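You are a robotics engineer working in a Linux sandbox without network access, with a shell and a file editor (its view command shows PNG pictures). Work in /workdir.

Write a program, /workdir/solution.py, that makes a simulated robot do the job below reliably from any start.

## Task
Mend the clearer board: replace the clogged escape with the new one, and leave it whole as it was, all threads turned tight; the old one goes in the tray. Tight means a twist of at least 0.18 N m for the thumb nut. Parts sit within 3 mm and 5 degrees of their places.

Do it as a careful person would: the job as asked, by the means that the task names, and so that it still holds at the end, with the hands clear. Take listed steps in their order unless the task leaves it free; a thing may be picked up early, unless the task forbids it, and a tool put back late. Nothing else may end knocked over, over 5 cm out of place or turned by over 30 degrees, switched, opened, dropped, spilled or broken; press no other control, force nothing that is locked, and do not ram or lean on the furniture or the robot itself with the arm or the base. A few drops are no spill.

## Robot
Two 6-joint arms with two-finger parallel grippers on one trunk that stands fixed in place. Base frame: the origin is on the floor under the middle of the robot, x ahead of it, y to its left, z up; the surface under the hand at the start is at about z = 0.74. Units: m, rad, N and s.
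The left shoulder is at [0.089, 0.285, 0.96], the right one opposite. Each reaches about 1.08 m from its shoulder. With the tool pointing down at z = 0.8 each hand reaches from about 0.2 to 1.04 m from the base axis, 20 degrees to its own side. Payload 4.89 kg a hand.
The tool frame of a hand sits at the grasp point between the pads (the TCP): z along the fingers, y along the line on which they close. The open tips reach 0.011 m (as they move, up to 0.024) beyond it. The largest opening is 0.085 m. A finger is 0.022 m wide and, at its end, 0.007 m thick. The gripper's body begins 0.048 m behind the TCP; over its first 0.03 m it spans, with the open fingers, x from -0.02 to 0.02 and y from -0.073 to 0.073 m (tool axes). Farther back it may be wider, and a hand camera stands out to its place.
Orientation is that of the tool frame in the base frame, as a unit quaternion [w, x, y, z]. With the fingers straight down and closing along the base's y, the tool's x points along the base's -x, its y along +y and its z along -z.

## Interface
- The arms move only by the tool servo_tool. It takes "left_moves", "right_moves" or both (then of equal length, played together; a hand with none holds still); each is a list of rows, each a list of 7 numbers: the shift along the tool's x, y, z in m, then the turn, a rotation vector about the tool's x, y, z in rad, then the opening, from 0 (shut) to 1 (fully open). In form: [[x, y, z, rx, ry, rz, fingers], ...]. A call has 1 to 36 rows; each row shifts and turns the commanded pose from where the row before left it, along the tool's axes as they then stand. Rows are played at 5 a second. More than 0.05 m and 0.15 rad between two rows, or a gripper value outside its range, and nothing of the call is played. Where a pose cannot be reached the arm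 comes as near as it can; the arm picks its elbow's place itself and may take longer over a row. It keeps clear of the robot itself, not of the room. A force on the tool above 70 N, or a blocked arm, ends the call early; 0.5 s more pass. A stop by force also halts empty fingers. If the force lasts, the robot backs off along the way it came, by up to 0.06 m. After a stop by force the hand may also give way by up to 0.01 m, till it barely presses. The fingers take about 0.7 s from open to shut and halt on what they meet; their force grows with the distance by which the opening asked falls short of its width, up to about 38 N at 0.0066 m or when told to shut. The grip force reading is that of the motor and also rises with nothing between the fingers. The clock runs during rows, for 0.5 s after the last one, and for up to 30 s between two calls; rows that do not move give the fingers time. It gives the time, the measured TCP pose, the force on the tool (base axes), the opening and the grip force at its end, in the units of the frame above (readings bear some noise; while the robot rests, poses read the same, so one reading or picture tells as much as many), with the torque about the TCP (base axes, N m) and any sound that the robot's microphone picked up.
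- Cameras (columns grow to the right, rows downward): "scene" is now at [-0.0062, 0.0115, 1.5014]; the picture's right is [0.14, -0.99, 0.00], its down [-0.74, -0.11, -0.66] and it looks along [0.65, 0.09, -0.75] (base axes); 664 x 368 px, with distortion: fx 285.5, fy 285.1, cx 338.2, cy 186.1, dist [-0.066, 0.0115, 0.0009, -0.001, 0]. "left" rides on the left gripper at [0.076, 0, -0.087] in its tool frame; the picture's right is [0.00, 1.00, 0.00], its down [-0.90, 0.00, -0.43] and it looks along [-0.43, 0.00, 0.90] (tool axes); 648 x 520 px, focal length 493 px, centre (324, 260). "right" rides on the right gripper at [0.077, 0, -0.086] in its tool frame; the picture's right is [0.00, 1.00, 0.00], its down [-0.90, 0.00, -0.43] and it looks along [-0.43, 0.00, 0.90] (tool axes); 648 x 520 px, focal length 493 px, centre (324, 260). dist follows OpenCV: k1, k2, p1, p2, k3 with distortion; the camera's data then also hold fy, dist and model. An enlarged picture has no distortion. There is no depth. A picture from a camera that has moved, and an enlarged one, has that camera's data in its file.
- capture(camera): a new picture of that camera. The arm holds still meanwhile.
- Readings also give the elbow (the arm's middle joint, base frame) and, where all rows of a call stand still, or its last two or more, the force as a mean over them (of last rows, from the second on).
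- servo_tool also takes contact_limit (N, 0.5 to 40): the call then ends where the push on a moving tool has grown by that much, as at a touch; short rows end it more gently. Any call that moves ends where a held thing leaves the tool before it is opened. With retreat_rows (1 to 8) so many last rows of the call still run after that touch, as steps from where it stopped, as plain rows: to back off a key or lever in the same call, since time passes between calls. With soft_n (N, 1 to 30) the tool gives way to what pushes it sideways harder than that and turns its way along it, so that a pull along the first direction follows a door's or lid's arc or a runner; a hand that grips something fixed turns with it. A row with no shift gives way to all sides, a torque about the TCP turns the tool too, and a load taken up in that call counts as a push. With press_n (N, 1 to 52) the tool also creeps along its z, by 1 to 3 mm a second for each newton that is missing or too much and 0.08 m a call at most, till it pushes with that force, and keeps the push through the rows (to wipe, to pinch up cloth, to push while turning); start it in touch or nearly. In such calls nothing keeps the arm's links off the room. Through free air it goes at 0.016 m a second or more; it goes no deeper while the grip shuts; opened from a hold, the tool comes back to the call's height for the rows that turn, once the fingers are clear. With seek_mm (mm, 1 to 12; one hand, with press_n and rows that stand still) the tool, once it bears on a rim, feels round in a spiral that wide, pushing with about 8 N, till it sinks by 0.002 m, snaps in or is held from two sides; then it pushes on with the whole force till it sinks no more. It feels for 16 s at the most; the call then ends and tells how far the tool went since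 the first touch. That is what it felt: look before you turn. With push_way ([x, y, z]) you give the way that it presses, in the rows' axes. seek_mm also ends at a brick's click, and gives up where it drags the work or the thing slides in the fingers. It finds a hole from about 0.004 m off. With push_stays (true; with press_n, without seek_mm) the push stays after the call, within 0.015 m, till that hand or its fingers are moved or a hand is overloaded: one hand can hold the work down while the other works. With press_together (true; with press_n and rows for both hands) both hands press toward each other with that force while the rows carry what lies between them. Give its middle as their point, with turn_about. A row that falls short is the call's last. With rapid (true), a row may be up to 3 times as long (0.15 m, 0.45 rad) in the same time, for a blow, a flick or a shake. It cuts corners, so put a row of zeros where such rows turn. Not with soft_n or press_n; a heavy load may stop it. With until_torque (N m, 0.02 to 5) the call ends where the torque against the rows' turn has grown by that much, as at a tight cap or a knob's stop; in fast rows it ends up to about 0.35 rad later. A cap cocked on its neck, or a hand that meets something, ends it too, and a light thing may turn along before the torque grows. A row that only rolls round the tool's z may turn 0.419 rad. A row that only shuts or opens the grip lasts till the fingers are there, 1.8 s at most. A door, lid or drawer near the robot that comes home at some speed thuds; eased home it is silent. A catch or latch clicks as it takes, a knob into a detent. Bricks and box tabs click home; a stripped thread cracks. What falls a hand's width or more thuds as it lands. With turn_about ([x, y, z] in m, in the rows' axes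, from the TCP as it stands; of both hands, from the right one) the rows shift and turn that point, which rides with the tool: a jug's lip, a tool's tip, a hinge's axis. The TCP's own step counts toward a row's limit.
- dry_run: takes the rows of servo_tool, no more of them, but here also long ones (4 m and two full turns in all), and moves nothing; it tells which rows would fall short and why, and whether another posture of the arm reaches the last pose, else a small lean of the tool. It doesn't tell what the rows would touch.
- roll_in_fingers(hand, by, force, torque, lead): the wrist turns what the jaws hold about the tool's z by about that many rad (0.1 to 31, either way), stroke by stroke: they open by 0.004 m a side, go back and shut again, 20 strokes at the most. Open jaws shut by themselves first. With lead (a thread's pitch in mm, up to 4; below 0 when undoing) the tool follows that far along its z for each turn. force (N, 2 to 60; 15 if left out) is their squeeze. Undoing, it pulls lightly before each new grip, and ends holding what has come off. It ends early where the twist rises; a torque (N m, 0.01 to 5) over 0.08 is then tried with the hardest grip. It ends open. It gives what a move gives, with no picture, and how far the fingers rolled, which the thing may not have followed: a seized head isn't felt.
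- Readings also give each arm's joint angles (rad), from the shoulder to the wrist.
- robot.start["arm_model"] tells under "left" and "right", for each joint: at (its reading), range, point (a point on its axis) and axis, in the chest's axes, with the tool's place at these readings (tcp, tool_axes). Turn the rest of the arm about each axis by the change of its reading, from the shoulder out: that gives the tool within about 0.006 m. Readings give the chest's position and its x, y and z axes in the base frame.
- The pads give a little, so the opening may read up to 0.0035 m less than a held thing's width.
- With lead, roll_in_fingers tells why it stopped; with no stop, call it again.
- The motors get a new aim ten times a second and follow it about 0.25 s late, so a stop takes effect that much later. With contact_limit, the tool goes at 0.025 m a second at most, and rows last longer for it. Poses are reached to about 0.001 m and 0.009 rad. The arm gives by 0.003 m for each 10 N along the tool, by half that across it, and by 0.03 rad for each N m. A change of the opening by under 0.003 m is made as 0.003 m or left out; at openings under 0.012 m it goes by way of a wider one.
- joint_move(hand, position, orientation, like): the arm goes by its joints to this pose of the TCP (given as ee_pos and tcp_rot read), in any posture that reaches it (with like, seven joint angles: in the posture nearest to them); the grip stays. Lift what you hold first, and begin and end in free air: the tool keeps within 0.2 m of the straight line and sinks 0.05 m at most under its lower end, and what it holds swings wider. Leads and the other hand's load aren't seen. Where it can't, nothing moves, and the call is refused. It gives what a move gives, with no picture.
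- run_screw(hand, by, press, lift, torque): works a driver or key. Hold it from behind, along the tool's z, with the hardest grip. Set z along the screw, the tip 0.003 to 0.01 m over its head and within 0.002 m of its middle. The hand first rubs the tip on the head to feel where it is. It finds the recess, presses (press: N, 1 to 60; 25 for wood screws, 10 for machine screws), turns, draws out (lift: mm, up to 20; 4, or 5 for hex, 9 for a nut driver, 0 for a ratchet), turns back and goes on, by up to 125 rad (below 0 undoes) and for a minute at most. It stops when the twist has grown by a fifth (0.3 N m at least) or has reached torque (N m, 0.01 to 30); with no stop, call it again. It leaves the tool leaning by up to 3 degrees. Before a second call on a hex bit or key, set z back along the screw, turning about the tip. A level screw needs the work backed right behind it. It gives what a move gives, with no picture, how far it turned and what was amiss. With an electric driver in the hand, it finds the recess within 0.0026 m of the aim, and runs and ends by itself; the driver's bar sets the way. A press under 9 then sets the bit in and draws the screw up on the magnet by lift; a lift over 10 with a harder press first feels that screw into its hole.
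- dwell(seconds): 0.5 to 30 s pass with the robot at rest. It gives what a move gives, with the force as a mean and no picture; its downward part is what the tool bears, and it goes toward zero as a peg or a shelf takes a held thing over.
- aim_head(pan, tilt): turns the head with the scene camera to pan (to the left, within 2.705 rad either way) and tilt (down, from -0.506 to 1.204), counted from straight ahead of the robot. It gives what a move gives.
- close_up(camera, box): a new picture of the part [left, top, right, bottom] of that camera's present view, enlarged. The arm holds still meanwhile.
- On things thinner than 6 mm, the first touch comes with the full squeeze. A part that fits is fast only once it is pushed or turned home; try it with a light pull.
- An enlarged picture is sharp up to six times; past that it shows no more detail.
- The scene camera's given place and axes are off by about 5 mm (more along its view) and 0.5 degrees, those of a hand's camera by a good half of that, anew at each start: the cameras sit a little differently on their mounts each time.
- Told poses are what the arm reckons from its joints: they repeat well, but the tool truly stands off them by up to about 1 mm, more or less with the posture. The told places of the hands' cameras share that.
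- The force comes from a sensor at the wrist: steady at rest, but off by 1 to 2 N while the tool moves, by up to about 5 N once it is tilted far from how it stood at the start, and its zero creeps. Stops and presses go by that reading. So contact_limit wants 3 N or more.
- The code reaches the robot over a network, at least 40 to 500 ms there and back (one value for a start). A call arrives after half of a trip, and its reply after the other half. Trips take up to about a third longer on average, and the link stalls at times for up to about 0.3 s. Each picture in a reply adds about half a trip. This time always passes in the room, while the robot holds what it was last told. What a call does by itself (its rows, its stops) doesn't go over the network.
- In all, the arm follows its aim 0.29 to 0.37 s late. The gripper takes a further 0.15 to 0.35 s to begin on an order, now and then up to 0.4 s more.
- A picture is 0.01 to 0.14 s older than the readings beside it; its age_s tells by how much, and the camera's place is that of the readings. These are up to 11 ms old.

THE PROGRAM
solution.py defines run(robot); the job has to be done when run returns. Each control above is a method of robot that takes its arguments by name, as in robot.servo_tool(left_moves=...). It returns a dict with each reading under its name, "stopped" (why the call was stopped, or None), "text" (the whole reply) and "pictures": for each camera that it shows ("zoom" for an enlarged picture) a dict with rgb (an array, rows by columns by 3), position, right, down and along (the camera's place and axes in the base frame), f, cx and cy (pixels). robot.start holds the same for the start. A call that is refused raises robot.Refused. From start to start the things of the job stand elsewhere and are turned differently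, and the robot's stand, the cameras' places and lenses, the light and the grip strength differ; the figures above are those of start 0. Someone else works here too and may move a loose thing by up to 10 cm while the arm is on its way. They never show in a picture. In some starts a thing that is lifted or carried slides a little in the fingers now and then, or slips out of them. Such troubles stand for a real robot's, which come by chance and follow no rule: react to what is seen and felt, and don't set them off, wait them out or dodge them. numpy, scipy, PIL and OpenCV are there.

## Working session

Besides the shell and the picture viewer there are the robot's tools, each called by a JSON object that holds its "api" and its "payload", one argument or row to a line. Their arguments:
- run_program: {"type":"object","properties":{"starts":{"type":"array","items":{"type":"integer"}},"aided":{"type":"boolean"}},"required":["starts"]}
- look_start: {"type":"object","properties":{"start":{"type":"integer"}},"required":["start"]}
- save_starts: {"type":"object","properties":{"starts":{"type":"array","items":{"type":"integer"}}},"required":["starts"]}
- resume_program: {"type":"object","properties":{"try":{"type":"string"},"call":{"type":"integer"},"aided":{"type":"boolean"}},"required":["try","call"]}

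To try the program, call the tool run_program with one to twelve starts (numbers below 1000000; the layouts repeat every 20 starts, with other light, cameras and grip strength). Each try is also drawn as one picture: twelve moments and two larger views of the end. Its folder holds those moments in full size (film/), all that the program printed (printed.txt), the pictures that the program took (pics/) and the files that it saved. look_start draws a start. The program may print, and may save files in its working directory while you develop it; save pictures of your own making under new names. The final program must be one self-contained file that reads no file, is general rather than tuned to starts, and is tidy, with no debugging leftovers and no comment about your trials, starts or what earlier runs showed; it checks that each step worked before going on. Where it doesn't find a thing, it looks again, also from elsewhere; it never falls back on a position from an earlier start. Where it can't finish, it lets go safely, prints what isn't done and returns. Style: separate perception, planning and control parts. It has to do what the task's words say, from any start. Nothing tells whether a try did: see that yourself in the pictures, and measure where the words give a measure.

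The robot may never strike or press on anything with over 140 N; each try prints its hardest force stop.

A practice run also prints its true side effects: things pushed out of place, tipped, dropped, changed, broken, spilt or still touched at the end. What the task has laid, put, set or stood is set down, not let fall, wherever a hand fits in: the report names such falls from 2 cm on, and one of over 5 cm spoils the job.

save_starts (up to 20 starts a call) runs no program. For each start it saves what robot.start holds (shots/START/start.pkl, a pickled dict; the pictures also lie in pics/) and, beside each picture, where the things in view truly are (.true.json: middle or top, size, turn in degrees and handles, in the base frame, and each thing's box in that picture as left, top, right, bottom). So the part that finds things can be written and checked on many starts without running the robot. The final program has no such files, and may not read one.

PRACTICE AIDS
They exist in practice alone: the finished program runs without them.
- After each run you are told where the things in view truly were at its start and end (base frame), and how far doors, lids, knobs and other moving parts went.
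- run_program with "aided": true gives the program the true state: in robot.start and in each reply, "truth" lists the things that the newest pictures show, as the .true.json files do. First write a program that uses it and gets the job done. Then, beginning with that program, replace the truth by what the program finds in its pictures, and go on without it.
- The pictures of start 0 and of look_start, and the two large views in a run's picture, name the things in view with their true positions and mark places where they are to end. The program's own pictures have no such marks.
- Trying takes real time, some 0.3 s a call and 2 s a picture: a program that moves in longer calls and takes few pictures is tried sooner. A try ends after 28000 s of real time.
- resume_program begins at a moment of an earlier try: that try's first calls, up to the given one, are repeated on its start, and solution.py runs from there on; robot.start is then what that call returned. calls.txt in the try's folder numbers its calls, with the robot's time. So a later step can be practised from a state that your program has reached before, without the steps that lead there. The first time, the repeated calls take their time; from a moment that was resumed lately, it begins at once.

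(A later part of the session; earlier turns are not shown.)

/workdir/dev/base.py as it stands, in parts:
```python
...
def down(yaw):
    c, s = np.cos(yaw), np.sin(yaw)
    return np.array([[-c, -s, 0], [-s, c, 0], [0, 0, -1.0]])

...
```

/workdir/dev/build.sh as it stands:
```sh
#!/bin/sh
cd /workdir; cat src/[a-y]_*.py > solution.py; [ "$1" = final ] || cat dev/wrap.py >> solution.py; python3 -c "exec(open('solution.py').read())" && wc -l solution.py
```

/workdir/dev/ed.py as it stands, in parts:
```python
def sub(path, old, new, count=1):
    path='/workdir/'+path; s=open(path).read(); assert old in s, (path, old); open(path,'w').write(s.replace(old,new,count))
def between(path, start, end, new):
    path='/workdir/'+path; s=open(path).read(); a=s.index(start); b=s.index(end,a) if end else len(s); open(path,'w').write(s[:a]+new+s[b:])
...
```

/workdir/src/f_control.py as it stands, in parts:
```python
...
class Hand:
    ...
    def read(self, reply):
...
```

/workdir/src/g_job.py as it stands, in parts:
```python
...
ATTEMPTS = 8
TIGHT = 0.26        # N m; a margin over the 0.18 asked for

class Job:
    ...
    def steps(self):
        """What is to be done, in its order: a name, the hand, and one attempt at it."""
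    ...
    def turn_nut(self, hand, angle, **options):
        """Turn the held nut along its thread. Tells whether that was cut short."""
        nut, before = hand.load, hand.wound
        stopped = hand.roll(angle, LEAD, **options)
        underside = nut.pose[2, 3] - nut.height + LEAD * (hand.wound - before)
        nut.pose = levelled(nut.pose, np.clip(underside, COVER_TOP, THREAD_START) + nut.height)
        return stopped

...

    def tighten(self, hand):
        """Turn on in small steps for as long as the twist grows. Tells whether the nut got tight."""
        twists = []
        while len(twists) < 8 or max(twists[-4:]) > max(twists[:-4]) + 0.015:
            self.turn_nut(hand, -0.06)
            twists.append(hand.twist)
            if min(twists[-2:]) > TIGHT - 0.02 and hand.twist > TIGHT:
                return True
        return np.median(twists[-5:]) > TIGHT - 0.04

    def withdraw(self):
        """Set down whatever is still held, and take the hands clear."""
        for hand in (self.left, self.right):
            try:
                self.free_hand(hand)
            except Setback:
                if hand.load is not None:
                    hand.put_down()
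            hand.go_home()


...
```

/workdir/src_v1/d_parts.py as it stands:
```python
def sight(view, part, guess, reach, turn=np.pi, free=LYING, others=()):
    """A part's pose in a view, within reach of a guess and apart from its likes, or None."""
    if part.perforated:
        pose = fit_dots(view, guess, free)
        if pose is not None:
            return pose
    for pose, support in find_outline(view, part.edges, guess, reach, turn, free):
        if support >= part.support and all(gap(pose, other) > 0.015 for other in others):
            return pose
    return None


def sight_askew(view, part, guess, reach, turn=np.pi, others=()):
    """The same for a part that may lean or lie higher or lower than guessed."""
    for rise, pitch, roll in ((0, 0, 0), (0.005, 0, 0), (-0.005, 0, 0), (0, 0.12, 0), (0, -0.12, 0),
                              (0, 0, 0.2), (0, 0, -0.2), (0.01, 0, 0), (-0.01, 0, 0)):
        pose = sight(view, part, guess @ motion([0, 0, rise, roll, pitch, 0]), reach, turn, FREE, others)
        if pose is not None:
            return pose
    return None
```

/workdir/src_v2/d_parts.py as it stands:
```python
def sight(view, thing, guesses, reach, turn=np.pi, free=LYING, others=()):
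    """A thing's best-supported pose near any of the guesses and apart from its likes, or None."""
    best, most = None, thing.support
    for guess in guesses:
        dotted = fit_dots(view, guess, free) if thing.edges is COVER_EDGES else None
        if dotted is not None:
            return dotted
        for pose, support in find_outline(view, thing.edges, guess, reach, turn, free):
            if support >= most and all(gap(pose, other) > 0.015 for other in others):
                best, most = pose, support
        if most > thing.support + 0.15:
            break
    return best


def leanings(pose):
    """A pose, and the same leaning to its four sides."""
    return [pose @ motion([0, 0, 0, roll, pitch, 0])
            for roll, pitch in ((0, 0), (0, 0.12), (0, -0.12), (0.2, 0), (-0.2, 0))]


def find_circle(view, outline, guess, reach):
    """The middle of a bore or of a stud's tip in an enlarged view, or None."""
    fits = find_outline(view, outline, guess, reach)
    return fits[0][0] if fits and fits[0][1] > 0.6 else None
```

```bash
cd /workdir; cat src/a_head.py src/b_perception.py
```

```text
"""Mend the clearer board: swap its clogged escape for the new one.

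The left hand undoes both thumb nuts and lays them and the cover on the board's
floor, the right hand sets the clogged escape down in the tray, and the left
hand then fits the new escape, the cover and the nuts and turns the nuts tight.

Poses are 4 x 4 matrices in the base frame. A part's own frame lies in the
middle of its top face, with x along its length and z up. Units: m, rad, N.
"""
import cv2
import numpy as np
from numpy.linalg import inv, norm
from scipy.optimize import least_squares
from scipy.spatial import cKDTree
from scipy.spatial.transform import Rotation

# ------------------------------------------------------------------ geometry


def frame(x=0.0, y=0.0, z=0.0, yaw=0.0):
    """A level pose."""
    return motion([x, y, z, 0.0, 0.0, yaw])


def motion(step):
    """The pose given by a shift and a rotation vector."""
    pose = np.eye(4)
    pose[:3, :3] = Rotation.from_rotvec(step[3:]).as_matrix()
    pose[:3, 3] = step[:3]
    return pose


def step_of(pose):
    """The shift and the rotation vector of a pose."""
    return np.r_[pose[:3, 3], Rotation.from_matrix(pose[:3, :3]).as_rotvec()]


def apply(pose, points):
    return np.asarray(points) @ pose[:3, :3].T + pose[:3, 3]


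def wrap(angle, period=2 * np.pi):
    return (angle + period / 2) % period - period / 2


def yaw_of(pose):
    return np.arctan2(-pose[0, 1], pose[1, 1])


def tilt_of(pose):
    return np.arccos(min(1.0, abs(pose[2, 2])))


def levelled(pose, z=None):
    return frame(*pose[:2, 3], pose[2, 3] if z is None else z, yaw_of(pose))


def raised(pose, by):
    return frame(z=by) @ pose


def gap(first, second):
    """The level distance between two poses."""
    return norm(first[:2, 3] - second[:2, 3])


def pitched(angle):
    """A turn that tips z toward x."""
    return motion([0, 0, 0, 0, angle, 0])


NUT_HEIGHT, HEAD_HEIGHT = 0.015, 0.010
NUT_RADIUS, BOSS_RADIUS = 0.013, 0.008


def head_middle(tilt):
    """How high the middle of a tilted nut's head lies over what the nut rests on."""
    return max(NUT_RADIUS * np.sin(tilt) + HEAD_HEIGHT / 2 * abs(np.cos(tilt)),
               BOSS_RADIUS * np.sin(tilt) + (NUT_HEIGHT - HEAD_HEIGHT / 2) * np.cos(tilt))


def tipped(tilt):
    """The pose of a nut that is tipped toward x, in the frame that it would have if it stood upright there."""
    return frame(z=head_middle(tilt) - NUT_HEIGHT) @ pitched(tilt) @ frame(z=HEAD_HEIGHT / 2)


def untipped(pose):
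    """The reverse: that frame, and the nut's tilt."""
    tilt = np.arccos(np.clip(pose[2, 2], -1, 1))
    return frame(*pose[:3, 3], np.arctan2(pose[1, 2], pose[0, 2])) @ pitched(tilt) @ inv(tipped(tilt)), tilt


# ---------------------------------------------------------------- perception


class View:
    """A picture with the pose and the lens of its camera."""

    def __init__(self, picture, mount=np.eye(4)):
        axes = np.column_stack([picture[key] for key in ("right", "down", "along")])
        self.told = motion(np.r_[picture["position"], Rotation.from_matrix(axes).as_rotvec()])
        self.pose = self.told @ mount
        self.rgb = np.asarray(picture["rgb"], np.float32)
        self.size = np.array(self.rgb.shape[1::-1])
        self.focal = np.array([picture["f"], picture.get("fy") or picture["f"]])
        self.centre = np.array([picture["cx"], picture["cy"]]) - 0.5
        self.dist = picture.get("dist")
        self.blurred = {}

    @property
    def eye(self):
        return self.pose[:3, 3]

    def project(self, points, pose=None):
        """The pixels of points in the base frame."""
        local = apply(inv(self.pose if pose is None else pose), points)
        ray = np.clip(local[..., :2] / np.maximum(local[..., 2:], 1e-3), -3, 3)
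        if self.dist is not None:
            k1, k2, p1, p2, k3 = self.dist
            x, y = ray[..., :1], ray[..., 1:]
            r2 = x * x + y * y
            ray = ray * (1 + r2 * (k1 + r2 * (k2 + r2 * k3)) + 2 * (p1 * y + p2 * x)) + r2 * [p2, p1]
        return ray * self.focal + self.centre

    def ray(self, pixel):
        """The way in which a pixel looks, distortion aside."""
        return self.pose[:3, :3] @ np.r_[(pixel - self.centre) / self.focal, 1]

    def shows(self, pixels):
        return np.all((pixels > 2) & (pixels < self.size - 3), axis=-1)

    def scale(self, point):
        """Pixels per metre at a point."""
        return self.focal[0] / max(apply(inv(self.pose), point)[2], 0.02)

    def smoothed(self, blur):
        """The picture, blurred by about so many pixels, and the usual size of its gradients."""
        blur = 1.1 ** round(np.log(blur) / np.log(1.1))
        if blur not in self.blurred:
            image = cv2.GaussianBlur(self.rgb, (0, 0), blur)
            self.blurred[blur] = image, np.median(norm(np.dstack(gradients(image))[::3, ::3], axis=2))
        return self.blurred[blur]


def sample(image, pixels):
    return cv2.remap(image, pixels.astype(np.float32), None, cv2.INTER_CUBIC, borderMode=cv2.BORDER_REPLICATE)


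def gradients(image):
    return [cv2.Sobel(image, cv2.CV_32F, *axis, scale=1 / 8) for axis in ((1, 0), (0, 1))]


class Outline:
    """The edges of a flat thing as points with tangents, in the thing's own frame. They are given in mm."""

    def __init__(self, lines, cell, slack, period, depth=0.0):
        self.cell = cell        # the step of the coarse search
        self.slack = slack      # how far a true edge may lie off
        self.period = period    # the turn after which it looks the same; 0 if round
        points, tangents, groups = [], [], []
        for group, line in lines:
            line = np.c_[line, np.full(len(line), -depth)][:, :3] / 1000
            for start, end in zip(line, line[1:]):
                length = norm(end - start)
                count = max(1, round(length / (2 * cell)))
                for share in (np.arange(count) + 0.5) / count:
                    points.append(start + share * (end - start))
                    tangents.append((end - start) / length)
                    groups.append(group)
        self.points, self.tangents, self.groups = map(np.array, (points, tangents, groups))
        self.radius = norm(self.points, axis=1).max()

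    def seen_from(self, eye):
        """The points, tangents and groups of the edges that show from a place in the thing's frame."""
        return self.points, self.tangents, self.groups


class NutOutline(Outline):
    """The edges of a thumb nut, a round head on a narrower boss, whichever way it lies."""

    def __init__(self, slack):
        flanks = [(group, [(0, side * radius, -top), (0, side * radius, -bottom)])
                  for group, radius, top, bottom in ((0, 13, 1, 10), (1, 8, 10, 15)) for side in (1, -1)]
        super().__init__([(0, ring(12.45, 0)), (0, ring(13, 10)), (1, ring(3.35, 0, sides=30)),
                          (1, ring(8, 10, np.pi / 2, 18)), (1, ring(8, 15, np.pi / 2, 18)),
                          (1, ring(4.1, 15, sides=30)), *flanks], 0.0006, slack, 0)

    def seen_from(self, eye):
        way = np.array([norm(eye[:2]), 0, eye[2]]) / norm(eye)
        rays = self.points[:, None] + np.arange(0.0005, 0.02, 0.001)[:, None] * way
        radius, depth = norm(rays[..., :2], axis=2), -rays[..., 2]
        inside = (depth > 0) & (depth < NUT_HEIGHT) & (radius < np.where(depth < HEAD_HEIGHT, 0.0127, 0.0078))
        shown, turn = ~inside.any(1), frame(yaw=np.arctan2(eye[1], eye[0]))
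        return apply(turn, self.points[shown]), apply(turn, self.tangents[shown]), self.groups[shown]


def directions(steps):
    """Yaws and tilts spread evenly over a sphere, with so many steps from pole to pole."""
    return [(yaw, tilt) for tilt in np.linspace(0, np.pi, steps + 1)
            for yaw in np.linspace(0, 2 * np.pi, max(1, round(2 * steps * np.sin(tilt))), endpoint=False)]


def arc(x, y, radius, start=0.0, end=2 * np.pi, sides=36):
    angles = np.linspace(start, end, sides + 1)
    return np.c_[x + radius * np.cos(angles), y + radius * np.sin(angles)]


def ring(radius, depth, half=np.pi, sides=60):
    return np.c_[arc(0, 0, radius, -half, half, sides), np.full(sides + 1, -depth)]


def mirrored(*lines):
    """Lines of one quadrant, repeated in all four."""
    return [(group, np.asarray(line) * [sx, sy])
            for group, line in lines for sx in (1, -1) for sy in (1, -1)]


BOARD_EDGES = Outline(mirrored((0, [(0, 115), (230, 115), (230, 0)]),
                               (1, [(0, 95), (210, 95), (210, 0)])), 0.003, 0.002, np.pi)
TRAY_EDGES = Outline(mirrored((0, [(0, 59), (104, 59)]), (1, [(114, 49), (114, 0)]),
                              (1, arc(104, 49, 10, 0, np.pi / 2, 2))), 0.002, 0.0015, np.pi)
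ESCAPE_EDGES = Outline(mirrored((0, [(0, 26), (85, 26), (85, 4.5)]),
                                (0, [(0, 23), (14.2, 23)]), (0, [(20, 23), (58, 23)]),
                                (0, [(64, 23), (82, 23), (82, 7)]),
                                (1, [(14.2, 23), (36, 4.5)]), (1, [(18.9, 23), (40.1, 4.5)]),
                                (1, [(58.3, 23), (79.2, 4.5)]), (1, [(63, 23), (82, 6.3)]),
                                (2, arc(50, 0, 7.2, 0, np.pi, 12)),
                                (2, arc(50, 0, 3.6, 0, np.pi, 10))), 0.001, 0.0003, np.pi, depth=0.8)
COVER_EDGES = Outline(mirrored((0, [(0, 26), (85, 26), (85, 0)]),
                               (1, arc(50, 0, 3.9, 0, np.pi, 10))), 0.001, 0.0003, np.pi)
NUT_EDGES, ROUGH_NUT_EDGES = NutOutline(0.0004), NutOutline(0.001)
BORE_EDGES = Outline([(0, arc(0, 0, 3.35, sides=60))], 0.0002, 0.00016, 0)
STUD_EDGES = Outline([(0, arc(0, 0, 2.0, sides=48))], 0.00012, 0.0001, 0)


def edge_field(flat, seen):
    """Per pixel, the doubled direction of the colour gradient, faded where it is no more than grain."""
    gx, gy = gradients(flat)
    xx, yy, xy = (gx * gx).sum(2), (gy * gy).sum(2), (gx * gy).sum(2)
    grain = np.median((xx + yy)[seen]) + 0.1
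    return np.dstack([xx - yy, 2 * xy]) * (seen / (xx + yy + 3 * grain))[..., None].astype(np.float32)


def template(outline, yaw, cell, half):
    """A turned outline as a square of doubled normal directions."""
    points, tangents = apply(frame(yaw=yaw), [outline.points, outline.tangents])
    column, row = (np.round(points[:, :2] / cell).astype(int) + half).T
    angle = 2 * np.arctan2(tangents[:, 1], tangents[:, 0])
    square = np.zeros((2 * half + 1, 2 * half + 1, 2), np.float32)
    np.add.at(square, (row, column), -np.c_[np.cos(angle), np.sin(angle)] / len(angle))
    return square


def candidates(view, outline, plane, reach, turn, count, allowed):
    """Likely poses of a flat outline, within reach and turn of a pose in its plane, with their scores."""
    scale = view.scale(plane[:3, 3])
    cell, turn = max(outline.cell, 0.6 / scale), min(turn, outline.period / 2)
    yaws = np.linspace(-turn, turn, 2 * int(turn * outline.radius / cell / 2) + 1)
    side = int(outline.radius / cell) + 2
    half = int(reach / cell) + side
    x, y = np.meshgrid(*[np.arange(-half, half + 1) * cell] * 2)
    points = apply(plane, np.dstack([x, y, 0 * x]))
    pixels = view.project(points)
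    seen = view.shows(pixels)
    if not seen.any():
        return []
    flat = sample(view.smoothed(max(0.5, 0.5 * cell * scale))[0], pixels)
    field = cv2.GaussianBlur(edge_field(flat, seen), (0, 0), 0.7)
    scores = np.array([cv2.matchTemplate(field, template(outline, yaw, cell, side), cv2.TM_CCORR)
                       for yaw in yaws])
    best, found = scores.max(0), []
    if allowed is not None:
        best *= allowed(points[side:-side, side:-side])
    while len(found) < count and best.max() > 0.1:
        row, column = np.unravel_index(best.argmax(), best.shape)
        spot = np.array([column, row]) + side - half
        found.append((plane @ frame(*spot * cell, yaw=yaws[scores[:, row, column].argmax()]), best.max()))
        cv2.circle(best, (int(column), int(row)), max(3, int(reach / cell / 15)), 0, -1)
    return found


class EdgeProbe:
    """Looks across an outline's points for a view's edges, in units of the outline's slack."""

    def __init__(self, view, outline, pose):
        self.view, self.outline = view, outline
        self.unit = max(1.0, outline.slack * view.scale(pose[:3, 3]))
        self.image, grain = view.smoothed(0.55 * self.unit)
        self.least = 1.6 * self.unit * grain + 0.3

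    def match(self, pose, span):
        """Pair each point with the likeliest edge within a span. Tells how many have one."""
        self.points, tangents, self.groups = self.outline.seen_from(apply(inv(pose), self.view.eye))
        pixels = self.view.project(apply(pose, self.points))
        along = self.view.project(apply(pose, self.points + 1e-4 * tangents)) - pixels
        along *= self.unit / (norm(along, axis=1, keepdims=True) + 1e-9)
        self.normals = along[:, ::-1] * [1, -1]
        ways = np.arange(-span - 1, span + 1.01, 0.5)
        line = pixels[:, None] + ways[:, None] * self.normals[:, None]
        before, middle, after = (sample(self.image, line + shift * along[:, None]) for shift in (-1, 0, 1))
        profile = (before + middle + after) / 3
        slope = norm(profile[:, 2:] - profile[:, :-2], axis=2)
        low, peak, high, ways = slope[:, :-2], slope[:, 1:-1], slope[:, 2:], ways[2:-2]
        sideways = norm(after - before, axis=2)[:, 2:-2] / 2
        is_edge = (peak >= low) & (peak > high) & (peak > self.least) & (peak > 1.5 * sideways)
        strength = is_edge * np.sqrt(peak) * np.exp(-(ways / span) ** 2)
        pick = np.arange(len(pixels)), strength.argmax(1)
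        bend = np.maximum(2 * peak[pick] - low[pick] - high[pick], 1e-9)
        way = ways[pick[1]] + 0.25 * (high[pick] - low[pick]) / bend
        self.edges = pixels + way[:, None] * self.normals
        self.shown = self.view.shows(pixels)
        self.paired = (strength[pick] > 0) & self.shown
        return self.paired.sum()

    def misses(self, pose):
        """How far each point lies from its edge."""
        shifts = self.view.project(apply(pose, self.points)) - self.edges
        return (shifts * self.normals).sum(1) / self.unit ** 2

    def support(self, pose):
        """The share of the outline that is borne out, in its worst group of edges."""
        self.match(pose, 1.5)
        borne = self.paired & (np.abs(self.misses(pose)) < 1)
        return min(borne[group].sum() / max(self.shown[group].sum(), 0.6 * group.sum())
                   for group in (self.groups == g for g in set(self.groups)))


LYING, LEVEL, FREE = (0, 1, 5), (0, 1, 2), (0, 1, 2, 3, 4, 5)     # the axes along which a fit may move


def fit_outline(views, outline, pose, free):
    """Pull an outline onto the edges of one or more views. Gives its pose and its support."""
    axes = outline.slack * np.diag([1, 1, 1, *[1 / outline.radius] * 3])[list(free)]
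    probes = [EdgeProbe(view, outline, pose) for view in views]

    def moved(values):
        return frame(*pose[:3, 3]) @ motion(values @ axes) @ frame(*-pose[:3, 3]) @ pose

    def misfit(values):
        return np.concatenate([probe.misses(moved(values))[probe.paired] for probe in probes] + [0.1 * values])

    for span in (5, 5, 4, 3, 2, 2):
        if min(probe.match(pose, span) for probe in probes) < 12:
            return pose, 0.0
        fit = least_squares(misfit, np.zeros(len(axes)), loss="cauchy", f_scale=span / 4, max_nfev=10)
        pose = moved(fit.x)
    return pose, min(probe.support(pose) for probe in probes)


def best_first(scored):
    return sorted(scored, key=lambda pair: -pair[1])


def find_outline(view, outline, planes, reach, turn=np.pi, free=LYING, count=4, allowed=None):
    """The fits of an outline near some poses, each with its support, the best first."""
    found = best_first(pair for plane in planes
                       for pair in candidates(view, outline, plane, reach, turn, count, allowed))
    return best_first(fit_outline([view], outline, pose, free) for pose, _ in found[:3 * count])
```

```bash
cd /workdir; cat src/c_dots.py src/d_parts.py src/e_planning.py; cat dev/ed.py; cat dev/tight.py; ls runs | tail -8
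```

```text
def dark_spots(rgb, radius):
    """The middles of small, round, dark spots of about that radius, in pixels."""
    grey = np.log(rgb.mean(2) + 8)
    blob = cv2.GaussianBlur(grey, (0, 0), 1.06 * radius) - cv2.GaussianBlur(grey, (0, 0), 0.62 * radius)
    peak = (blob == cv2.dilate(blob, np.ones((5, 5), np.uint8))) & (blob > 0.035)
    rim = int(radius) + 2
    peak[:rim] = peak[-rim:] = peak[:, :rim] = peak[:, -rim:] = False
    v, u = np.nonzero(peak)
    gu, gv = (blob[v, u + 1] - blob[v, u - 1]) / 2, (blob[v + 1, u] - blob[v - 1, u]) / 2
    uu = blob[v, u + 1] + blob[v, u - 1] - 2 * blob[v, u]
    vv = blob[v + 1, u] + blob[v - 1, u] - 2 * blob[v, u]
    uv = (blob[v + 1, u + 1] + blob[v - 1, u - 1] - blob[v + 1, u - 1] - blob[v - 1, u + 1]) / 4
    det = uu * vv - uv ** 2
    round_ = det > 0.17 * (uu + vv) ** 2
    det = np.where(round_, det, 1)
    return np.c_[u - (vv * gu - uv * gv) / det, v - (uu * gv - uv * gu) / det][round_]


def square_grid(spots):
    """The largest square grid among the spots: whole-numbered cells and their pixels."""
    best = np.zeros((0, 2), int), np.zeros((0, 2))
    if len(spots) < 30:
        return best
    near = spots[cKDTree(spots).query(spots, 5)[1][:, 1:]] - spots[:, None]
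    near = np.take_along_axis(near, np.argsort(np.arctan2(near[..., 1], near[..., 0]))[..., None], 1)
    a, b = (near[:, 0] - near[:, 2]) / 2, (near[:, 1] - near[:, 3]) / 2
    area = a[:, 0] * b[:, 1] - a[:, 1] * b[:, 0]
    skew = norm(near[:, 0] + near[:, 2], axis=1) + norm(near[:, 1] + near[:, 3], axis=1)
    seeds = np.argsort(skew / np.sqrt(np.maximum(area, 1e-6)))[:8]
    for seed in seeds[area[seeds] > 9]:
        to_grid = inv(np.r_[np.c_[a[seed], b[seed], spots[seed]], [[0, 0, 1]]])
        for reach, slack in ((2.3, 0.2), (4, 0.2), (7, 0.2), (12, 0.2), (20, 0.2), (40, 0.12), (40, 0.12)):
            cells = cv2.perspectiveTransform(spots[None], to_grid)[0]
            fits = (np.abs(cells - np.round(cells)).max(1) < slack) & (norm(cells, axis=1) < reach)
            to_grid = cv2.findHomography(spots[fits], np.round(cells[fits]))[0] if fits.sum() >= 8 else None
            if to_grid is None:
                break
        else:
            if fits.sum() > len(best[0]):
                best = np.round(cells[fits]).astype(int), spots[fits]
    return best


def perforated(cells):
    """Which cells of the cover's 5 mm grid hold a perforation."""
    i, j = np.abs(cells).T
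    return (i >= 2) & (i <= 16) & (j <= 4) & ~((np.abs(i - 10) <= 1) & (j <= 1))


def cover_dots(view, guess):
    """The cover's perforations as points in its own frame and as pixels, or None."""
    cells, pixels = square_grid(dark_spots(view.rgb, 0.00125 * view.scale(guess[:3, 3])))
    options = [grid + [i, j] for grid in (cells * [1, -1], cells[:, ::-1])
               for i in range(-16, 17) for j in range(-4, 5)]
    counts = np.array([perforated(option).sum() for option in options])
    if counts.max() < 70 or np.sort(counts)[-2] > counts.max() - 3:
        return None
    cells = options[counts.argmax()]
    points, pixels = np.pad(0.005 * cells, ((0, 0), (0, 1)))[perforated(cells)], pixels[perforated(cells)]
    expected = view.project(apply(guess, points))
    if ((expected - expected.mean(0)) * (pixels - pixels.mean(0))).sum() < 0:
        points = -points
    return points, pixels


def fit_dots(view, guess, free=FREE):
    """The cover's pose from its perforations, or None."""
    dots = cover_dots(view, guess)
    if dots is None:
        return None
    pose = guess
    for axes in (LYING, free):
        spread = np.eye(6)[list(axes)]
        fit = least_squares(lambda v: (view.project(apply(pose @ motion(v @ spread), dots[0])) - dots[1]).ravel(),
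                            np.zeros(len(axes)), loss="soft_l1", f_scale=0.5)
        pose = pose @ motion(fit.x @ spread)
    return pose if np.median(np.abs(fit.fun)) < 1.0 else None


def fit_offset(tools, views):
    """The fixed shift in the base frame between a camera's told places and its tool's."""
    rows = np.concatenate([np.c_[np.eye(3), view.told[:3, :3]] for view in views])
    gaps = np.concatenate([(view.told - tool)[:3, 3] for tool, view in zip(tools, views)])
    return np.linalg.lstsq(rows, gaps, rcond=None)[0][:3]


def fit_mount(sightings, cover):
    """How a hand's camera really sits, and the cover's pose, from several views of its perforations."""
    doubt = np.array([0.003] * 3 + [0.005] * 3 + [0.05, 0.05, 0.002, 0.3])

    def unpack(values):
        values = values * doubt
        return motion(values[:6]), cover @ frame(*values[6:])

    def misfit(values):
        mount, pose = unpack(values)
        return np.concatenate([(view.project(apply(pose, points), view.told @ mount) - pixels).ravel()
                               for view, points, pixels in sightings] + [values])

    fit = least_squares(misfit, np.zeros(10), loss="soft_l1", f_scale=1.0)
    return *unpack(fit.x), np.sqrt(np.mean(fit.fun[:-10] ** 2))


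def leanings(pose):
    """A pose, and the same leaning to its four sides."""
    return [pose @ motion([0, 0, 0, roll, pitch, 0])
            for roll, pitch in ((0, 0), (0, 0.12), (0, -0.12), (0.2, 0), (-0.2, 0))]


def sight(view, thing, planes, reach, turn=np.pi, free=LYING, allowed=None):
    """A flat thing's best-supported pose near any of some poses, or None."""
    dotted = fit_dots(view, planes[0], free) if thing.edges is COVER_EDGES else None
    if dotted is not None:
        return dotted
    fits = find_outline(view, thing.edges, planes, reach, turn, free, allowed=allowed)
    return fits[0][0] if fits and fits[0][1] > thing.support else None


def find_circle(view, outline, guess, reach):
    """The middle of a bore or of a stud's tip in an enlarged view, or None."""
    fits = find_outline(view, outline, [guess], reach)
    return frame(*fits[0][0][:3, 3], yaw_of(guess)) if fits and fits[0][1] > 0.6 else None


def apart(view, points, pose):
    """Which points do not show at the same place in a picture as a pose."""
    shift = view.project(points) - view.project(pose[:3, 3])
    return norm(shift, axis=-1) > 0.013 * view.scale(pose[:3, 3])


def tints(rgb):
    """Colours apart from their brightness."""
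    logs = np.log(np.maximum(rgb, 0) + 8)
    return logs - logs.mean(-1, keepdims=True)


def nut_tint(views, poses):
    """The tint that the tops of upright nuts show in some views."""
    points = np.concatenate([apply(pose, ring(0.008, 0)) for pose in poses])
    pixels = [view.project(points) for view in views]
    colours = [sample(view.rgb, spots[None])[0][view.shows(spots)] for view, spots in zip(views, pixels)]
    return np.median(tints(np.concatenate(colours)), axis=0)


def tinted(view, tint):
    """Per pixel, 1 where a tint shows and 0 elsewhere."""
    shades = tints(view.smoothed(1.0)[0])
    along = shades @ tint / (tint @ tint)
    across = norm(shades - along[..., None] * tint, axis=2) / norm(tint)
    return (along - across > 0.68).astype(np.float32)


def nut_places(view, tint, near):
    """Where a tint shows broadly enough for a nut, taken to be as high as a pose; the nearest first."""
    side = int(0.014 * view.scale(near[:3, 3])) | 1
    cores = cv2.blur(tinted(view, tint), (side, side)) > 0.55
    ways = map(view.ray, cv2.connectedComponentsWithStats(cores.astype(np.uint8))[3][1:])
    places = [frame(*view.eye + way * (near[2, 3] - view.eye[2]) / way[2]) for way in ways]
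    return sorted(places, key=lambda place: gap(place, near))


def crossing(views, poses):
    """Where the sight lines from some views through some poses meet."""
    ways = [pose[:3, 3] - view.eye for view, pose in zip(views, poses)]
    across = [np.eye(3) - np.outer(way, way) / (way @ way) for way in ways]
    return inv(sum(across)) @ sum(part @ view.eye for part, view in zip(across, views))


def nut_fits(views, middle):
    """Fits of a nut about a middle from attitudes all round, each with its support; level ones first."""
    level = ((ROUGH_NUT_EDGES, LEVEL), (NUT_EDGES, LEVEL), (NUT_EDGES, FREE))
    free = ((ROUGH_NUT_EDGES, FREE), (NUT_EDGES, FREE))
    starts = [(0.0, tilt, depth, level) for tilt in (0, np.pi) for depth in (0.005, 0.001, 0.008, -0.002)]
    starts += [(yaw, tilt, depth, free) for depth in (0.002, 0.007) for yaw, tilt in directions(6)]
    for yaw, tilt, depth, stages in starts:
        pose = frame(*middle - [0, 0, depth], yaw) @ pitched(tilt) @ frame(z=HEAD_HEIGHT / 2)
        for outline, axes in stages:
            pose, support = fit_outline(views, outline, pose, axes)
        if norm(apply(pose, [0, 0, -HEAD_HEIGHT / 2]) - middle) < 0.014:
            yield pose, support


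def nut_between(views, tint, guess):
    """A nut's upright frame and its tilt from two enlarged views, or None unless both bear it out."""
    places = [nut_places(view, tint, guess) for view in views]
    if not all(places):
        return None
    best, most = None, 0.5
    for pose, support in nut_fits(views, crossing(views, [found[0] for found in places])):
        if support > most:
            best, most = pose, support
        if most > 0.8:
            break
    return None if best is None else untipped(best)


# ------------------------------------------------------------------ planning

TABLE = 0.74
FLOOR = TABLE + 0.014           # the board's floor, on which the escape lies
FRAME_TOP = FLOOR + 0.010
COVER_TOP = FLOOR + 0.018
STUD_TOP = FLOOR + 0.028
HANDLE_TOP = FLOOR + 0.033
TRAY_FLOOR = TABLE + 0.004
TRAY_RIM = TABLE + 0.032
OVER_STUDS = STUD_TOP + 0.009   # the underside of a carried part: clear, yet low enough for a slip
OVER_RIMS = TRAY_RIM + 0.008
HOVER = 0.84                    # the empty hand passes over all that lies on the board
CRUISE = 1.05                   # ... and over all that stands on the table
SURFACES = (FLOOR, COVER_TOP, TABLE, STUD_TOP - 0.003, FRAME_TOP, TABLE + 0.006)
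THREAD_START = STUD_TOP - 0.004
STUD_SPAN = 0.1
LEAD = 0.001 / (2 * np.pi)      # the thread's advance per radian
DOWN = np.diag([-1.0, 1.0, -1.0, 1.0])
TIPS = 0.024                    # how far the fingers reach beyond the tool's frame
STAND = frame(0.165, 0.05, NUT_HEIGHT)      # where on the board a tipped nut is stood up
CORNER = frame(-0.22, 0.105, FRAME_TOP - FLOOR, -0.55)     # where on the board's frame it is held down
LEAN = np.pi / 3                # how far the hand leans over the board's end for that


class Thing:
    """Something to be found: its edges, how much of them must show, and where it was last seen."""

    def __init__(self, name, edges, support, height):
        self.name, self.edges, self.support, self.height = name, edges, support, height
        self.round = not edges.period
        self.pose = None
        self.fallen = False

    def stances(self, pose, leaning):
        """The planes to look for it on, where it is not known how it lies."""
        return [levelled(pose, TABLE + self.height)]


class Part(Thing):
    """A thing to be handled, with the way to grasp it and its place of rest on the board."""

    def __init__(self, name, edges, support, height, width, squeeze, grasp, rest, sight_line):
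        super().__init__(name, edges, support, height)
        self.width, self.squeeze = width, squeeze
        self.least_width = width
        self.nominal = self.grasp = grasp @ DOWN    # the tool's pose in the part's frame
        self.rest = raised(rest, height)            # its pose in the board's frame when laid aside
        self.sight_line = sight_line                # how far ahead and aside it is held to show a stud
        self.threaded = False

    def stances(self, pose, leaning):
        level = [levelled(pose, surface + self.height) for surface in SURFACES]
        return [lean for plane in level for lean in leanings(plane)] if leaning else level


class Nut(Part):
    """A thumb nut. Its pose is always upright; tilt tells how far it is really tipped toward that pose's x."""

    def __init__(self, name, along):
        super().__init__(name, NUT_EDGES, 0.5, NUT_HEIGHT, width=0.0255, squeeze=0.0,
                         grasp=frame(z=0.012), rest=frame(along, -0.062), sight_line=(0.03, 0.045))
        self.least_width = NUT_HEIGHT
        self.tilt = 0.0

    @property
    def upright(self):
        return self.tilt < 0.15

    @property
    def on_side(self):
        return np.sin(self.tilt) > 0.15


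def make_escape(name, support):
    return Part(name, ESCAPE_EDGES, support, height=0.016, width=0.052, squeeze=0.047,
                grasp=frame(z=0.007), rest=frame(-0.11, 0.045), sight_line=(0.01, 0))


def make_cover():
    return Part("cover", COVER_EDGES, 0.7, height=0.002, width=0.012, squeeze=0.0,
                grasp=frame(z=0.027, yaw=np.pi / 2), rest=frame(0.11, 0.06), sight_line=(0.035, 0))


def turned_for(part, pose, heading):
    """Among a symmetric part's equal poses, the one whose grasp points nearest to a heading."""
    turn = heading - yaw_of(pose @ part.grasp)
    return pose @ frame(yaw=turn if part.round else turn - wrap(turn, np.pi))


def viewpoint(target, height, heading, aside=0.0):
    """The tool's pose that shows a target clear of the fingers."""
    return frame(*target[:3, 3], heading) @ frame(0.045 - 0.36 * height, aside, height) @ DOWN


def search_spots(board, last):
    """Places to look from above: the last known one, then the nearest along the table."""
    spots = [frame(x, y) @ board for x in (-0.08, 0.08) for y in np.arange(-3, 4) * 0.15]
    return [last] + sorted(spots, key=lambda spot: gap(spot, last))[:7]


def calibration_poses(cover, heading):
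    """Views of the cover that shift, turn and lean enough to tell how a camera is mounted."""
    middle = frame(*cover[:3, 3], heading)
    steps = ([0, 0.06, 0.15, 0, 0, 0], [0, -0.06, 0.15, 0, 0, 0], [0, 0, 0.08, 0, 0, 1.2],
             [0, 0, 0.08, 0, 0, -1.2], [0, -0.027, 0.075, 0.35, 0, 0], [0, 0.027, 0.075, -0.35, 0, 0],
             [-0.027, 0, 0.075, 0, -0.35, 0], [0.02, 0, 0.06, 0, 0, 0])
    return [middle @ motion(step) @ DOWN for step in steps]


def empty_route(start, target, shoulder):
    """Up, across and down; a long way leads over everything, within the arm's reach."""
    height = max(start[2, 3], target[2, 3], CRUISE if gap(start, target) > 0.25 else HOVER)
    route = [raised(pose, height - pose[2, 3]) for pose in (start, target)]
    for pose in route if height > HOVER + 0.1 else ():
        out = pose[:2, 3] - shoulder
        pose[:2, 3] = shoulder + out * min(1.0, 0.85 / norm(out))
    return route + [target]


def studs_of(board):
    return [board @ frame(along, 0, STUD_TOP - FLOOR) for along in (STUD_SPAN / 2, -STUD_SPAN / 2)]


def board_from(left_stud, right_stud):
    """The board's pose: the middle of its floor, with x toward the left stud."""
    a, b = left_stud[:2, 3], right_stud[:2, 3]
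    return frame(*(a + b) / 2, FLOOR, np.arctan2(*(a - b)[::-1]))


def board_like(pose):
    """The board's pose from that of something that lies along it, about its middle."""
    return frame(*pose[:2, 3], FLOOR, np.pi / 2 + wrap(yaw_of(pose) - np.pi / 2, np.pi))


def within(pose, points, half_length, half_width):
    """Which points lie over a rectangle round a pose."""
    return np.all(np.abs(apply(inv(pose), points)[..., :2]) < [half_length, half_width], axis=-1)


def on_board(board, pose):
    return within(board, pose[:3, 3], 0.21, 0.095)


def in_tray(tray, escape):
    corners = apply(escape, [[x, y, 0] for x in (0.085, -0.085) for y in (0.026, -0.026)])
    return within(tray, corners, 0.112, 0.057).all() and corners[:, 2].max() < TRAY_RIM - 0.005


def clearance(board, pose):
    """How high the underside of a carried part passes over a place."""
    return OVER_STUDS if on_board(board, pose) else OVER_RIMS


def ground(board, nut, points):
    """How high the whole board, and a nut beside or on it, stand at some points."""
    blocks = [(board, 0.23, 0.115, FRAME_TOP), (board, 0.21, 0.095, FLOOR), (board, 0.085, 0.026, COVER_TOP),
              (board, 0.006, 0.024, HANDLE_TOP), *[(stud, 0.003, 0.003, STUD_TOP) for stud in studs_of(board)],
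              (nut, NUT_RADIUS, NUT_RADIUS, nut[2, 3])]
    heights = np.full(len(points), TABLE)
    for pose, half_length, half_width, top in blocks:
        heights[within(pose, points, half_length, half_width)] = top
    return heights


def nut_grasp(board, nut, other, heading):
    """The tool's pose round a loose nut: where the fingers get deepest, as near a heading as may be."""
    middle = nut.pose[2, 3] - NUT_HEIGHT + head_middle(nut.tilt)
    fingers = np.array([(x, side * y, 2 * max(y - 0.025, 0)) for x in np.linspace(-0.012, 0.012, 7)
                        for y in np.linspace(0.0145, 0.042, 12) for side in (1, -1)])

    def tips(spot):
        under = ground(board, other.pose, apply(spot, fingers)) - fingers[:, 2]
        return max(middle - 0.007, under.max() + 0.0015)

    turns = sorted(np.arange(-6, 6) * np.pi / 12, key=abs)
    if nut.on_side:
        turns = [wrap(yaw_of(nut.pose) + turn - heading, np.pi) for turn in turns[:1] + turns[::-1]]
    spot = min((frame(*nut.pose[:2, 3], 0, heading + turn) @ frame(shift)
                for shift in (0, 0.004, -0.004, 0.008, -0.008) for turn in turns), key=tips)
    return raised(spot, tips(spot) + TIPS) @ DOWN


def righting(nut, yaw):
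    """The tool's poses round a tipped nut on the floor, before and after turning it up by a right angle at most."""
    tilt = max(nut.tilt - np.pi / 2, 0.0)
    before, after = (frame(*nut.pose[:2, 3], FLOOR + head_middle(angle), yaw) for angle in (nut.tilt, tilt))
    inward = 0.0035     # the nut's middle lies so far behind the tips, whose lower corners just clear the floor
    across = (head_middle(nut.tilt) - 0.001 - inward * np.cos(LEAN)) / np.sin(LEAN) - 0.011
    tool = DOWN @ frame(-across, 0, inward - TIPS)
    return before @ pitched(LEAN) @ tool, after @ pitched(LEAN - nut.tilt + tilt) @ tool


def loaded_route(board, part, start, target):
    """A carried part's poses from over its start to over its target; it leaves and enters by the board's ends."""
    def over(pose):
        return levelled(pose, clearance(board, pose) + part.height)

    if on_board(board, start) == on_board(board, target):
        return [over(start), over(target)]
    inner, outer = (start, target) if on_board(board, start) else (target, start)
    side = np.sign((inv(board) @ outer)[0, 3])
    gates = [frame(*(board @ frame(side * along))[:3, 3], yaw_of(inner)) for along in (0.15, 0.3)]
    route = [over(pose) for pose in (inner, *gates, outer)]
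    return route if inner is start else route[::-1]


def sub(path, old, new, count=1):
    path='/workdir/'+path; s=open(path).read(); assert old in s, (path, old); open(path,'w').write(s.replace(old,new,count))
def between(path, start, end, new):
    path='/workdir/'+path; s=open(path).read(); a=s.index(start); b=s.index(end,a) if end else len(s); open(path,'w').write(s[:a]+new+s[b:])
B,C,D,E,F,G='src/b_perception.py','src/c_dots.py','src/d_parts.py','src/e_planning.py','src/f_control.py','src/g_job.py'

A='src/a_head.py'
import sys, pickle, numpy as np
for run in sys.argv[1:]:
    L=[e for e in pickle.load(open(f'/workdir/runs/{run}/log.pkl','rb')) if e[1]=='servo_tool' and 'left_moves' in e[2]]
    seq=[];out=[]
    for n,_,kw,r in L:
        rows=np.array(kw['left_moves'])
        if len(rows)==1 and 0.03<rows[0,5]<0.1 and rows[0,6]==0: seq.append((n,r['left_ft_torque'][2],r['left_grasp_force']))
        elif seq: print(run,seq[0][0],'grip %.0f'%seq[0][2],' '.join('%2.0f'%(100*t) for _,t,_ in seq)); seq=[]
019_start9
020_start15
020_start3
020_start9
021_start4
021_start9
022_start3
022_start4
```

```bash
cd /workdir; python3 dev/tight.py 022_start3 022_start4 | head -20; grep -h '#' runs/022_start*/printed.txt | head -20; python3 dev/tight.py $(ls runs | grep -E '^01[56]') 2>/dev/null | head -50
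```

```text
022_start3 135 grip 38  2  1 -1  2  4 -2  2  6 10 19 13  7 11 23 26 33 38 42 35 31 27 20 15  3 15 30 44 35 28 27 21 12
022_start3 336 grip 38 20 25 34
022_start4 115 grip 35  3  2  0  2  1  4  5  7 11 21 20 12  6 18 24 25 33 41 37 30 26 20 16 10  5 18 31 38 31 23 24 14
022_start4 317 grip 35 20 26 29
[115] # sweep left nut 0.04 [-10, -5, -7, -14, -22, -16, -11, -4, 9, 1, -5, 1, -2, -2, -2, -2, -2, -3, -1, -1]
[168] # sweep left nut -0.06 [2, 1, -1, 2, 4, -2, 2, 6, 10, 19, 13, 7, 11, 23, 26, 33, 38, 42, 35, 31, 27, 20, 15, 3, 15, 30, 44, 35, 28, 27, 21, 12]
[215] # sweep left nut 0.04 [-25, -39, -35, -36, -33, -19, -7, -13, -16, -8, -8, -7, 0, -4, -2, -2, -2, -3, -3, -2, -2, -2, -2, -3, -2, -3]
[385] # sweep right nut 0.04 [-10, -20, -29, -23, -12, -18, -13, -11, -8, -4, -7, -5, -1, -3, -2, -3, -2, -3, -3, 2, -3, -3, -4, -3]
[95] # sweep left nut 0.04 [-14, -10, -20, -24, -19, -6, -13, -2, -7, -4, -1, -2, -1, -1, -2, -2, -2, -1, -2, -1]
[148] # sweep left nut -0.06 [4, 3, 1, 3, 2, 5, 6, 8, 12, 22, 21, 13, 7, 19, 25, 26, 34, 42, 38, 31, 27, 21, 17, 11, 6, 19, 32, 39, 32, 24, 25, 15]
[195] # sweep left nut 0.04 [-25, -37, -31, -27, -24, -18, -17, -12, -11, -7, -6, -3, -3, -3, -2, -1, -3, -2, -2, -2, -2, -3, -4, -2, -3, -4]
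[366] # sweep right nut 0.04 [-10, -24, -21, -20, -11, -12, -10, -4, -3, -6, -1, 0, -2, -4, -2, -2, -3, -3, -2, -4, -4, -1, -2, -2]
015_start0 304 grip 38 13 14 13 16 30 33
015_start0 360 grip 38 11 24 29 34
015_start1 295 grip 40 21 26 32
015_start1 348 grip 40  0  8 26 29
015_start14 295 grip 40 14 22 23 31 34
015_start14 350 grip 40 11  5 23 34 38
015_start2 320 grip 39 13 20 20 26 36 38
015_start2 376 grip 39  7 12 16 15 22 29 33
015_start3 320 grip 38 19 15 10 14 24 23 30 35
015_start3 378 grip 38 12 20 25 26
015_start4 333 grip 35 11 14 14 17 24 28
015_start4 388 grip 35 17 17 35 35
016_start11 306 grip 36 32
016_start11 357 grip 36 28 20 12  3 21 33 43
016_start13 340 grip 40 17 22 24 27 31
016_start13 395 grip 41 15 18 14 11 21 26 30 36
016_start15 295 grip 34  3 17 27 33
016_start15 349 grip 35 29
016_start16 358 grip 43 14 16 23 33 39
016_start16 413 grip 43 13  6 21 29 42
016_start18 304 grip 44  8 17 19 24 22 25 42 44
016_start18 362 grip 44 18 10  9 26 34 37
016_start19 329 grip 42 22 21 26 34
016_start19 383 grip 42  8 12 13  4 16 20 24 28
016_start5 304 grip 42 11  9 14 17 21 19 29 33
016_start5 362 grip 42 15 19 14 15 22 26 33
016_start6 296 grip 36 22 22 29
016_start6 349 grip 36 12  4 20 26 35
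016_start7 296 grip 40 22 27 32
016_start7 349 grip 39 16 10  9 24 40 39
016_start8 320 grip 39 19 24 28
016_start8 372 grip 38 20 12  9 24 38 36
016_start9 295 grip 34  9 11 16 14 19 26 31 37
016_start9 352 grip 34  5 15 20 24 23 33 38
```

```bash
cd /workdir; cat > /tmp/e1.py <<'EOF'
exec(open('/workdir/dev/ed.py').read())
sub(G, 'TIGHT = 0.26        # N m; a margin over the 0.18 asked for', 'TIGHT = 0.3         # N m; a margin over the 0.18 asked for')
between(G, '    def tighten(self, hand):', '    def withdraw', '''    def tighten(self, hand):
        """Turn on in small steps. Tells whether two readings of the twist showed the nut tight."""
        twists = [0.0]
        for _ in range(24):
            self.turn_nut(hand, -0.06)
            twists = sorted([*twists, hand.twist])
            if twists[-2] > TIGHT:
                break
        return twists[-2] > 0.8 * TIGHT

''')
sub(A, '''hand then fits the new escape, the cover and the nuts and turns the nuts tight.
''', '''hand then fits the new escape, the cover and the nuts and turns the nuts tight.
Whenever a nut is hard to turn, the right hand holds the board down.
''')
EOF
python3 /tmp/e1.py; echo '{}' > dev/cfg.json; dev/build.sh; cat dev/seg.sh
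```

```text
1591 solution.py
#!/bin/sh
# seg.sh run from to : lines of dbg.txt between call numbers
awk -v a=$2 -v b=$3 '{n=substr($1,2)+0; if(n>=a && n<=b) print}' /workdir/runs/$1/dbg.txt | cut -c1-${4:-210}
```

{"api": "run_program", "payload": {
  "starts": [4,10,12,17],
  "aided": true
}}

```text
start 4: the program ran to its end; ended at 931 s after 447 calls; force stops 0; side effects: none; picture: runs/023_start4/film.png
truly, at the start (base frame, m): clearer board middle [0.624, 0.041, 0.761], turned -86.0 degrees; new escape middle [0.681, 0.405, 0.748], turned 8.0 degrees; perforated cover middle [0.624, 0.041, 0.778], turned -86.0 degrees; thumb nut middle [0.62, 0.091, 0.78], turned -86.0 degrees; thumb nut middle [0.627, -0.009, 0.78], turned -86.0 degrees; clogged escape middle [0.624, 0.041, 0.762], turned -86.0 degrees; tray top [0.526, -0.325, 0.744], turned -104.0 degrees; tray middle [0.526, -0.325, 0.756], turned -104.0 degrees
truly, at the end (base frame, m): clearer board middle [0.624, 0.041, 0.761], turned -86.0 degrees; new escape middle [0.624, 0.04, 0.762], turned -86.0 degrees; perforated cover middle [0.623, 0.04, 0.778], turned -85.0 degrees; thumb nut middle [0.62, 0.09, 0.78], turned 18.0 degrees; thumb nut middle [0.627, -0.009, 0.78], turned 9.0 degrees; clogged escape middle [0.526, -0.326, 0.752], turned 166.0 degrees; tray top [0.526, -0.325, 0.744], turned -104.0 degrees; separator middle [0.625, -0.811, 0.792], turned 0.0 degrees; separator middle [0.625, -0.846, 0.792], turned 0.0 degrees; separator middle [0.625, -0.879, 0.792], turned 0.0 degrees; tray middle [0.526, -0.325, 0.756], turned -104.0 degrees
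[184] Setback: the right nut is not between the fingers as it should be
[235] Setback: the clogged escape is not between the fingers as it should be

start 10: the program ran to its end; ended at 932 s after 459 calls; force stops 0; side effects: none; picture: runs/023_start10/film.png
truly, at the start (base frame, m): clearer board middle [0.544, 0.019, 0.761], turned -84.0 degrees; new escape middle [0.57, 0.343, 0.748], turned 149.0 degrees; perforated cover middle [0.544, 0.019, 0.778], turned -84.0 degrees; thumb nut middle [0.539, 0.069, 0.78], turned -84.0 degrees; thumb nut middle [0.548, -0.031, 0.78], turned -84.0 degrees; clogged escape middle [0.544, 0.019, 0.762], turned -84.0 degrees; tray top [0.56, -0.33, 0.744], turned -103.0 degrees; tray middle [0.56, -0.33, 0.756], turned -103.0 degrees
truly, at the end (base frame, m): clearer board middle [0.542, 0.019, 0.761], turned -84.0 degrees; new escape middle [0.543, 0.019, 0.762], turned 96.0 degrees; perforated cover middle [0.543, 0.018, 0.778], turned -84.0 degrees; thumb nut middle [0.537, 0.068, 0.78], turned 18.0 degrees; thumb nut middle [0.548, -0.031, 0.78], turned 16.0 degrees; clogged escape middle [0.558, -0.331, 0.752], turned 167.0 degrees; tray top [0.56, -0.33, 0.744], turned -103.0 degrees; separator middle [0.625, -0.811, 0.792], turned 0.0 degrees; separator middle [0.625, -0.846, 0.792], turned 0.0 degrees; separator middle [0.625, -0.879, 0.792], turned 0.0 degrees; tray middle [0.56, -0.33, 0.756], turned -103.0 degrees
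[258] Setback: the clogged escape is not between the fingers as it should be

start 12: the program ran to its end; ended at 925 s after 414 calls; force stops 0; side effects: none; picture: runs/023_start12/film.png
truly, at the start (base frame, m): clearer board middle [0.705, 0.032, 0.761], turned -80.0 degrees; new escape middle [0.684, 0.468, 0.748], turned 79.0 degrees; perforated cover middle [0.705, 0.032, 0.778], turned -80.0 degrees; thumb nut middle [0.696, 0.081, 0.78], turned -80.0 degrees; thumb nut middle [0.713, -0.018, 0.78], turned -80.0 degrees; clogged escape middle [0.705, 0.032, 0.762], turned -80.0 degrees; tray top [0.783, -0.332, 0.744], turned -94.0 degrees; tray middle [0.783, -0.332, 0.756], turned -94.0 degrees
truly, at the end (base frame, m): clearer board middle [0.704, 0.032, 0.761], turned -79.0 degrees; new escape middle [0.704, 0.032, 0.762], turned 101.0 degrees; perforated cover middle [0.704, 0.031, 0.778], turned -79.0 degrees; thumb nut middle [0.694, 0.081, 0.78], turned 28.0 degrees; thumb nut middle [0.713, -0.017, 0.78], turned 22.0 degrees; clogged escape middle [0.783, -0.334, 0.752], turned 176.0 degrees; tray top [0.783, -0.332, 0.744], turned -94.0 degrees; separator middle [0.725, -0.811, 0.792], turned 0.0 degrees; separator middle [0.725, -0.846, 0.792], turned 0.0 degrees; separator middle [0.725, -0.879, 0.792], turned 0.0 degrees

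start 17: the program ran to its end; ended at 930 s after 413 calls; force stops 0; side effects: none; picture: runs/023_start17/film.png
truly, at the start (base frame, m): clearer board middle [0.618, -0.069, 0.761], turned -107.0 degrees; new escape middle [0.524, 0.3, 0.748], turned -159.0 degrees; perforated cover middle [0.618, -0.069, 0.778], turned -107.0 degrees; thumb nut middle [0.633, -0.021, 0.78], turned -107.0 degrees; thumb nut middle [0.603, -0.117, 0.78], turned -107.0 degrees; clogged escape middle [0.618, -0.069, 0.762], turned -107.0 degrees; tray top [0.597, -0.448, 0.744], turned -80.0 degrees; tray middle [0.597, -0.448, 0.756], turned -80.0 degrees; leaflet middle [0.958, -0.184, 0.873], turned -95.0 degrees; clay plant pot middle [1.0, -0.54, 0.81], turned -98.0 degrees
truly, at the end (base frame, m): clearer board middle [0.617, -0.068, 0.761], turned -107.0 degrees; new escape middle [0.617, -0.068, 0.762], turned 73.0 degrees; perforated cover middle [0.617, -0.068, 0.778], turned -107.0 degrees; thumb nut middle [0.631, -0.02, 0.78], turned -7.0 degrees; thumb nut middle [0.602, -0.115, 0.78], turned -14.0 degrees; clogged escape middle [0.597, -0.449, 0.752], turned -170.0 degrees; tray top [0.597, -0.448, 0.744], turned -80.0 degrees; tray middle [0.597, -0.448, 0.756], turned -80.0 degrees; separator middle [0.625, -0.911, 0.792], turned 0.0 degrees; separator middle [0.625, -0.946, 0.792], turned 0.0 degrees
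```

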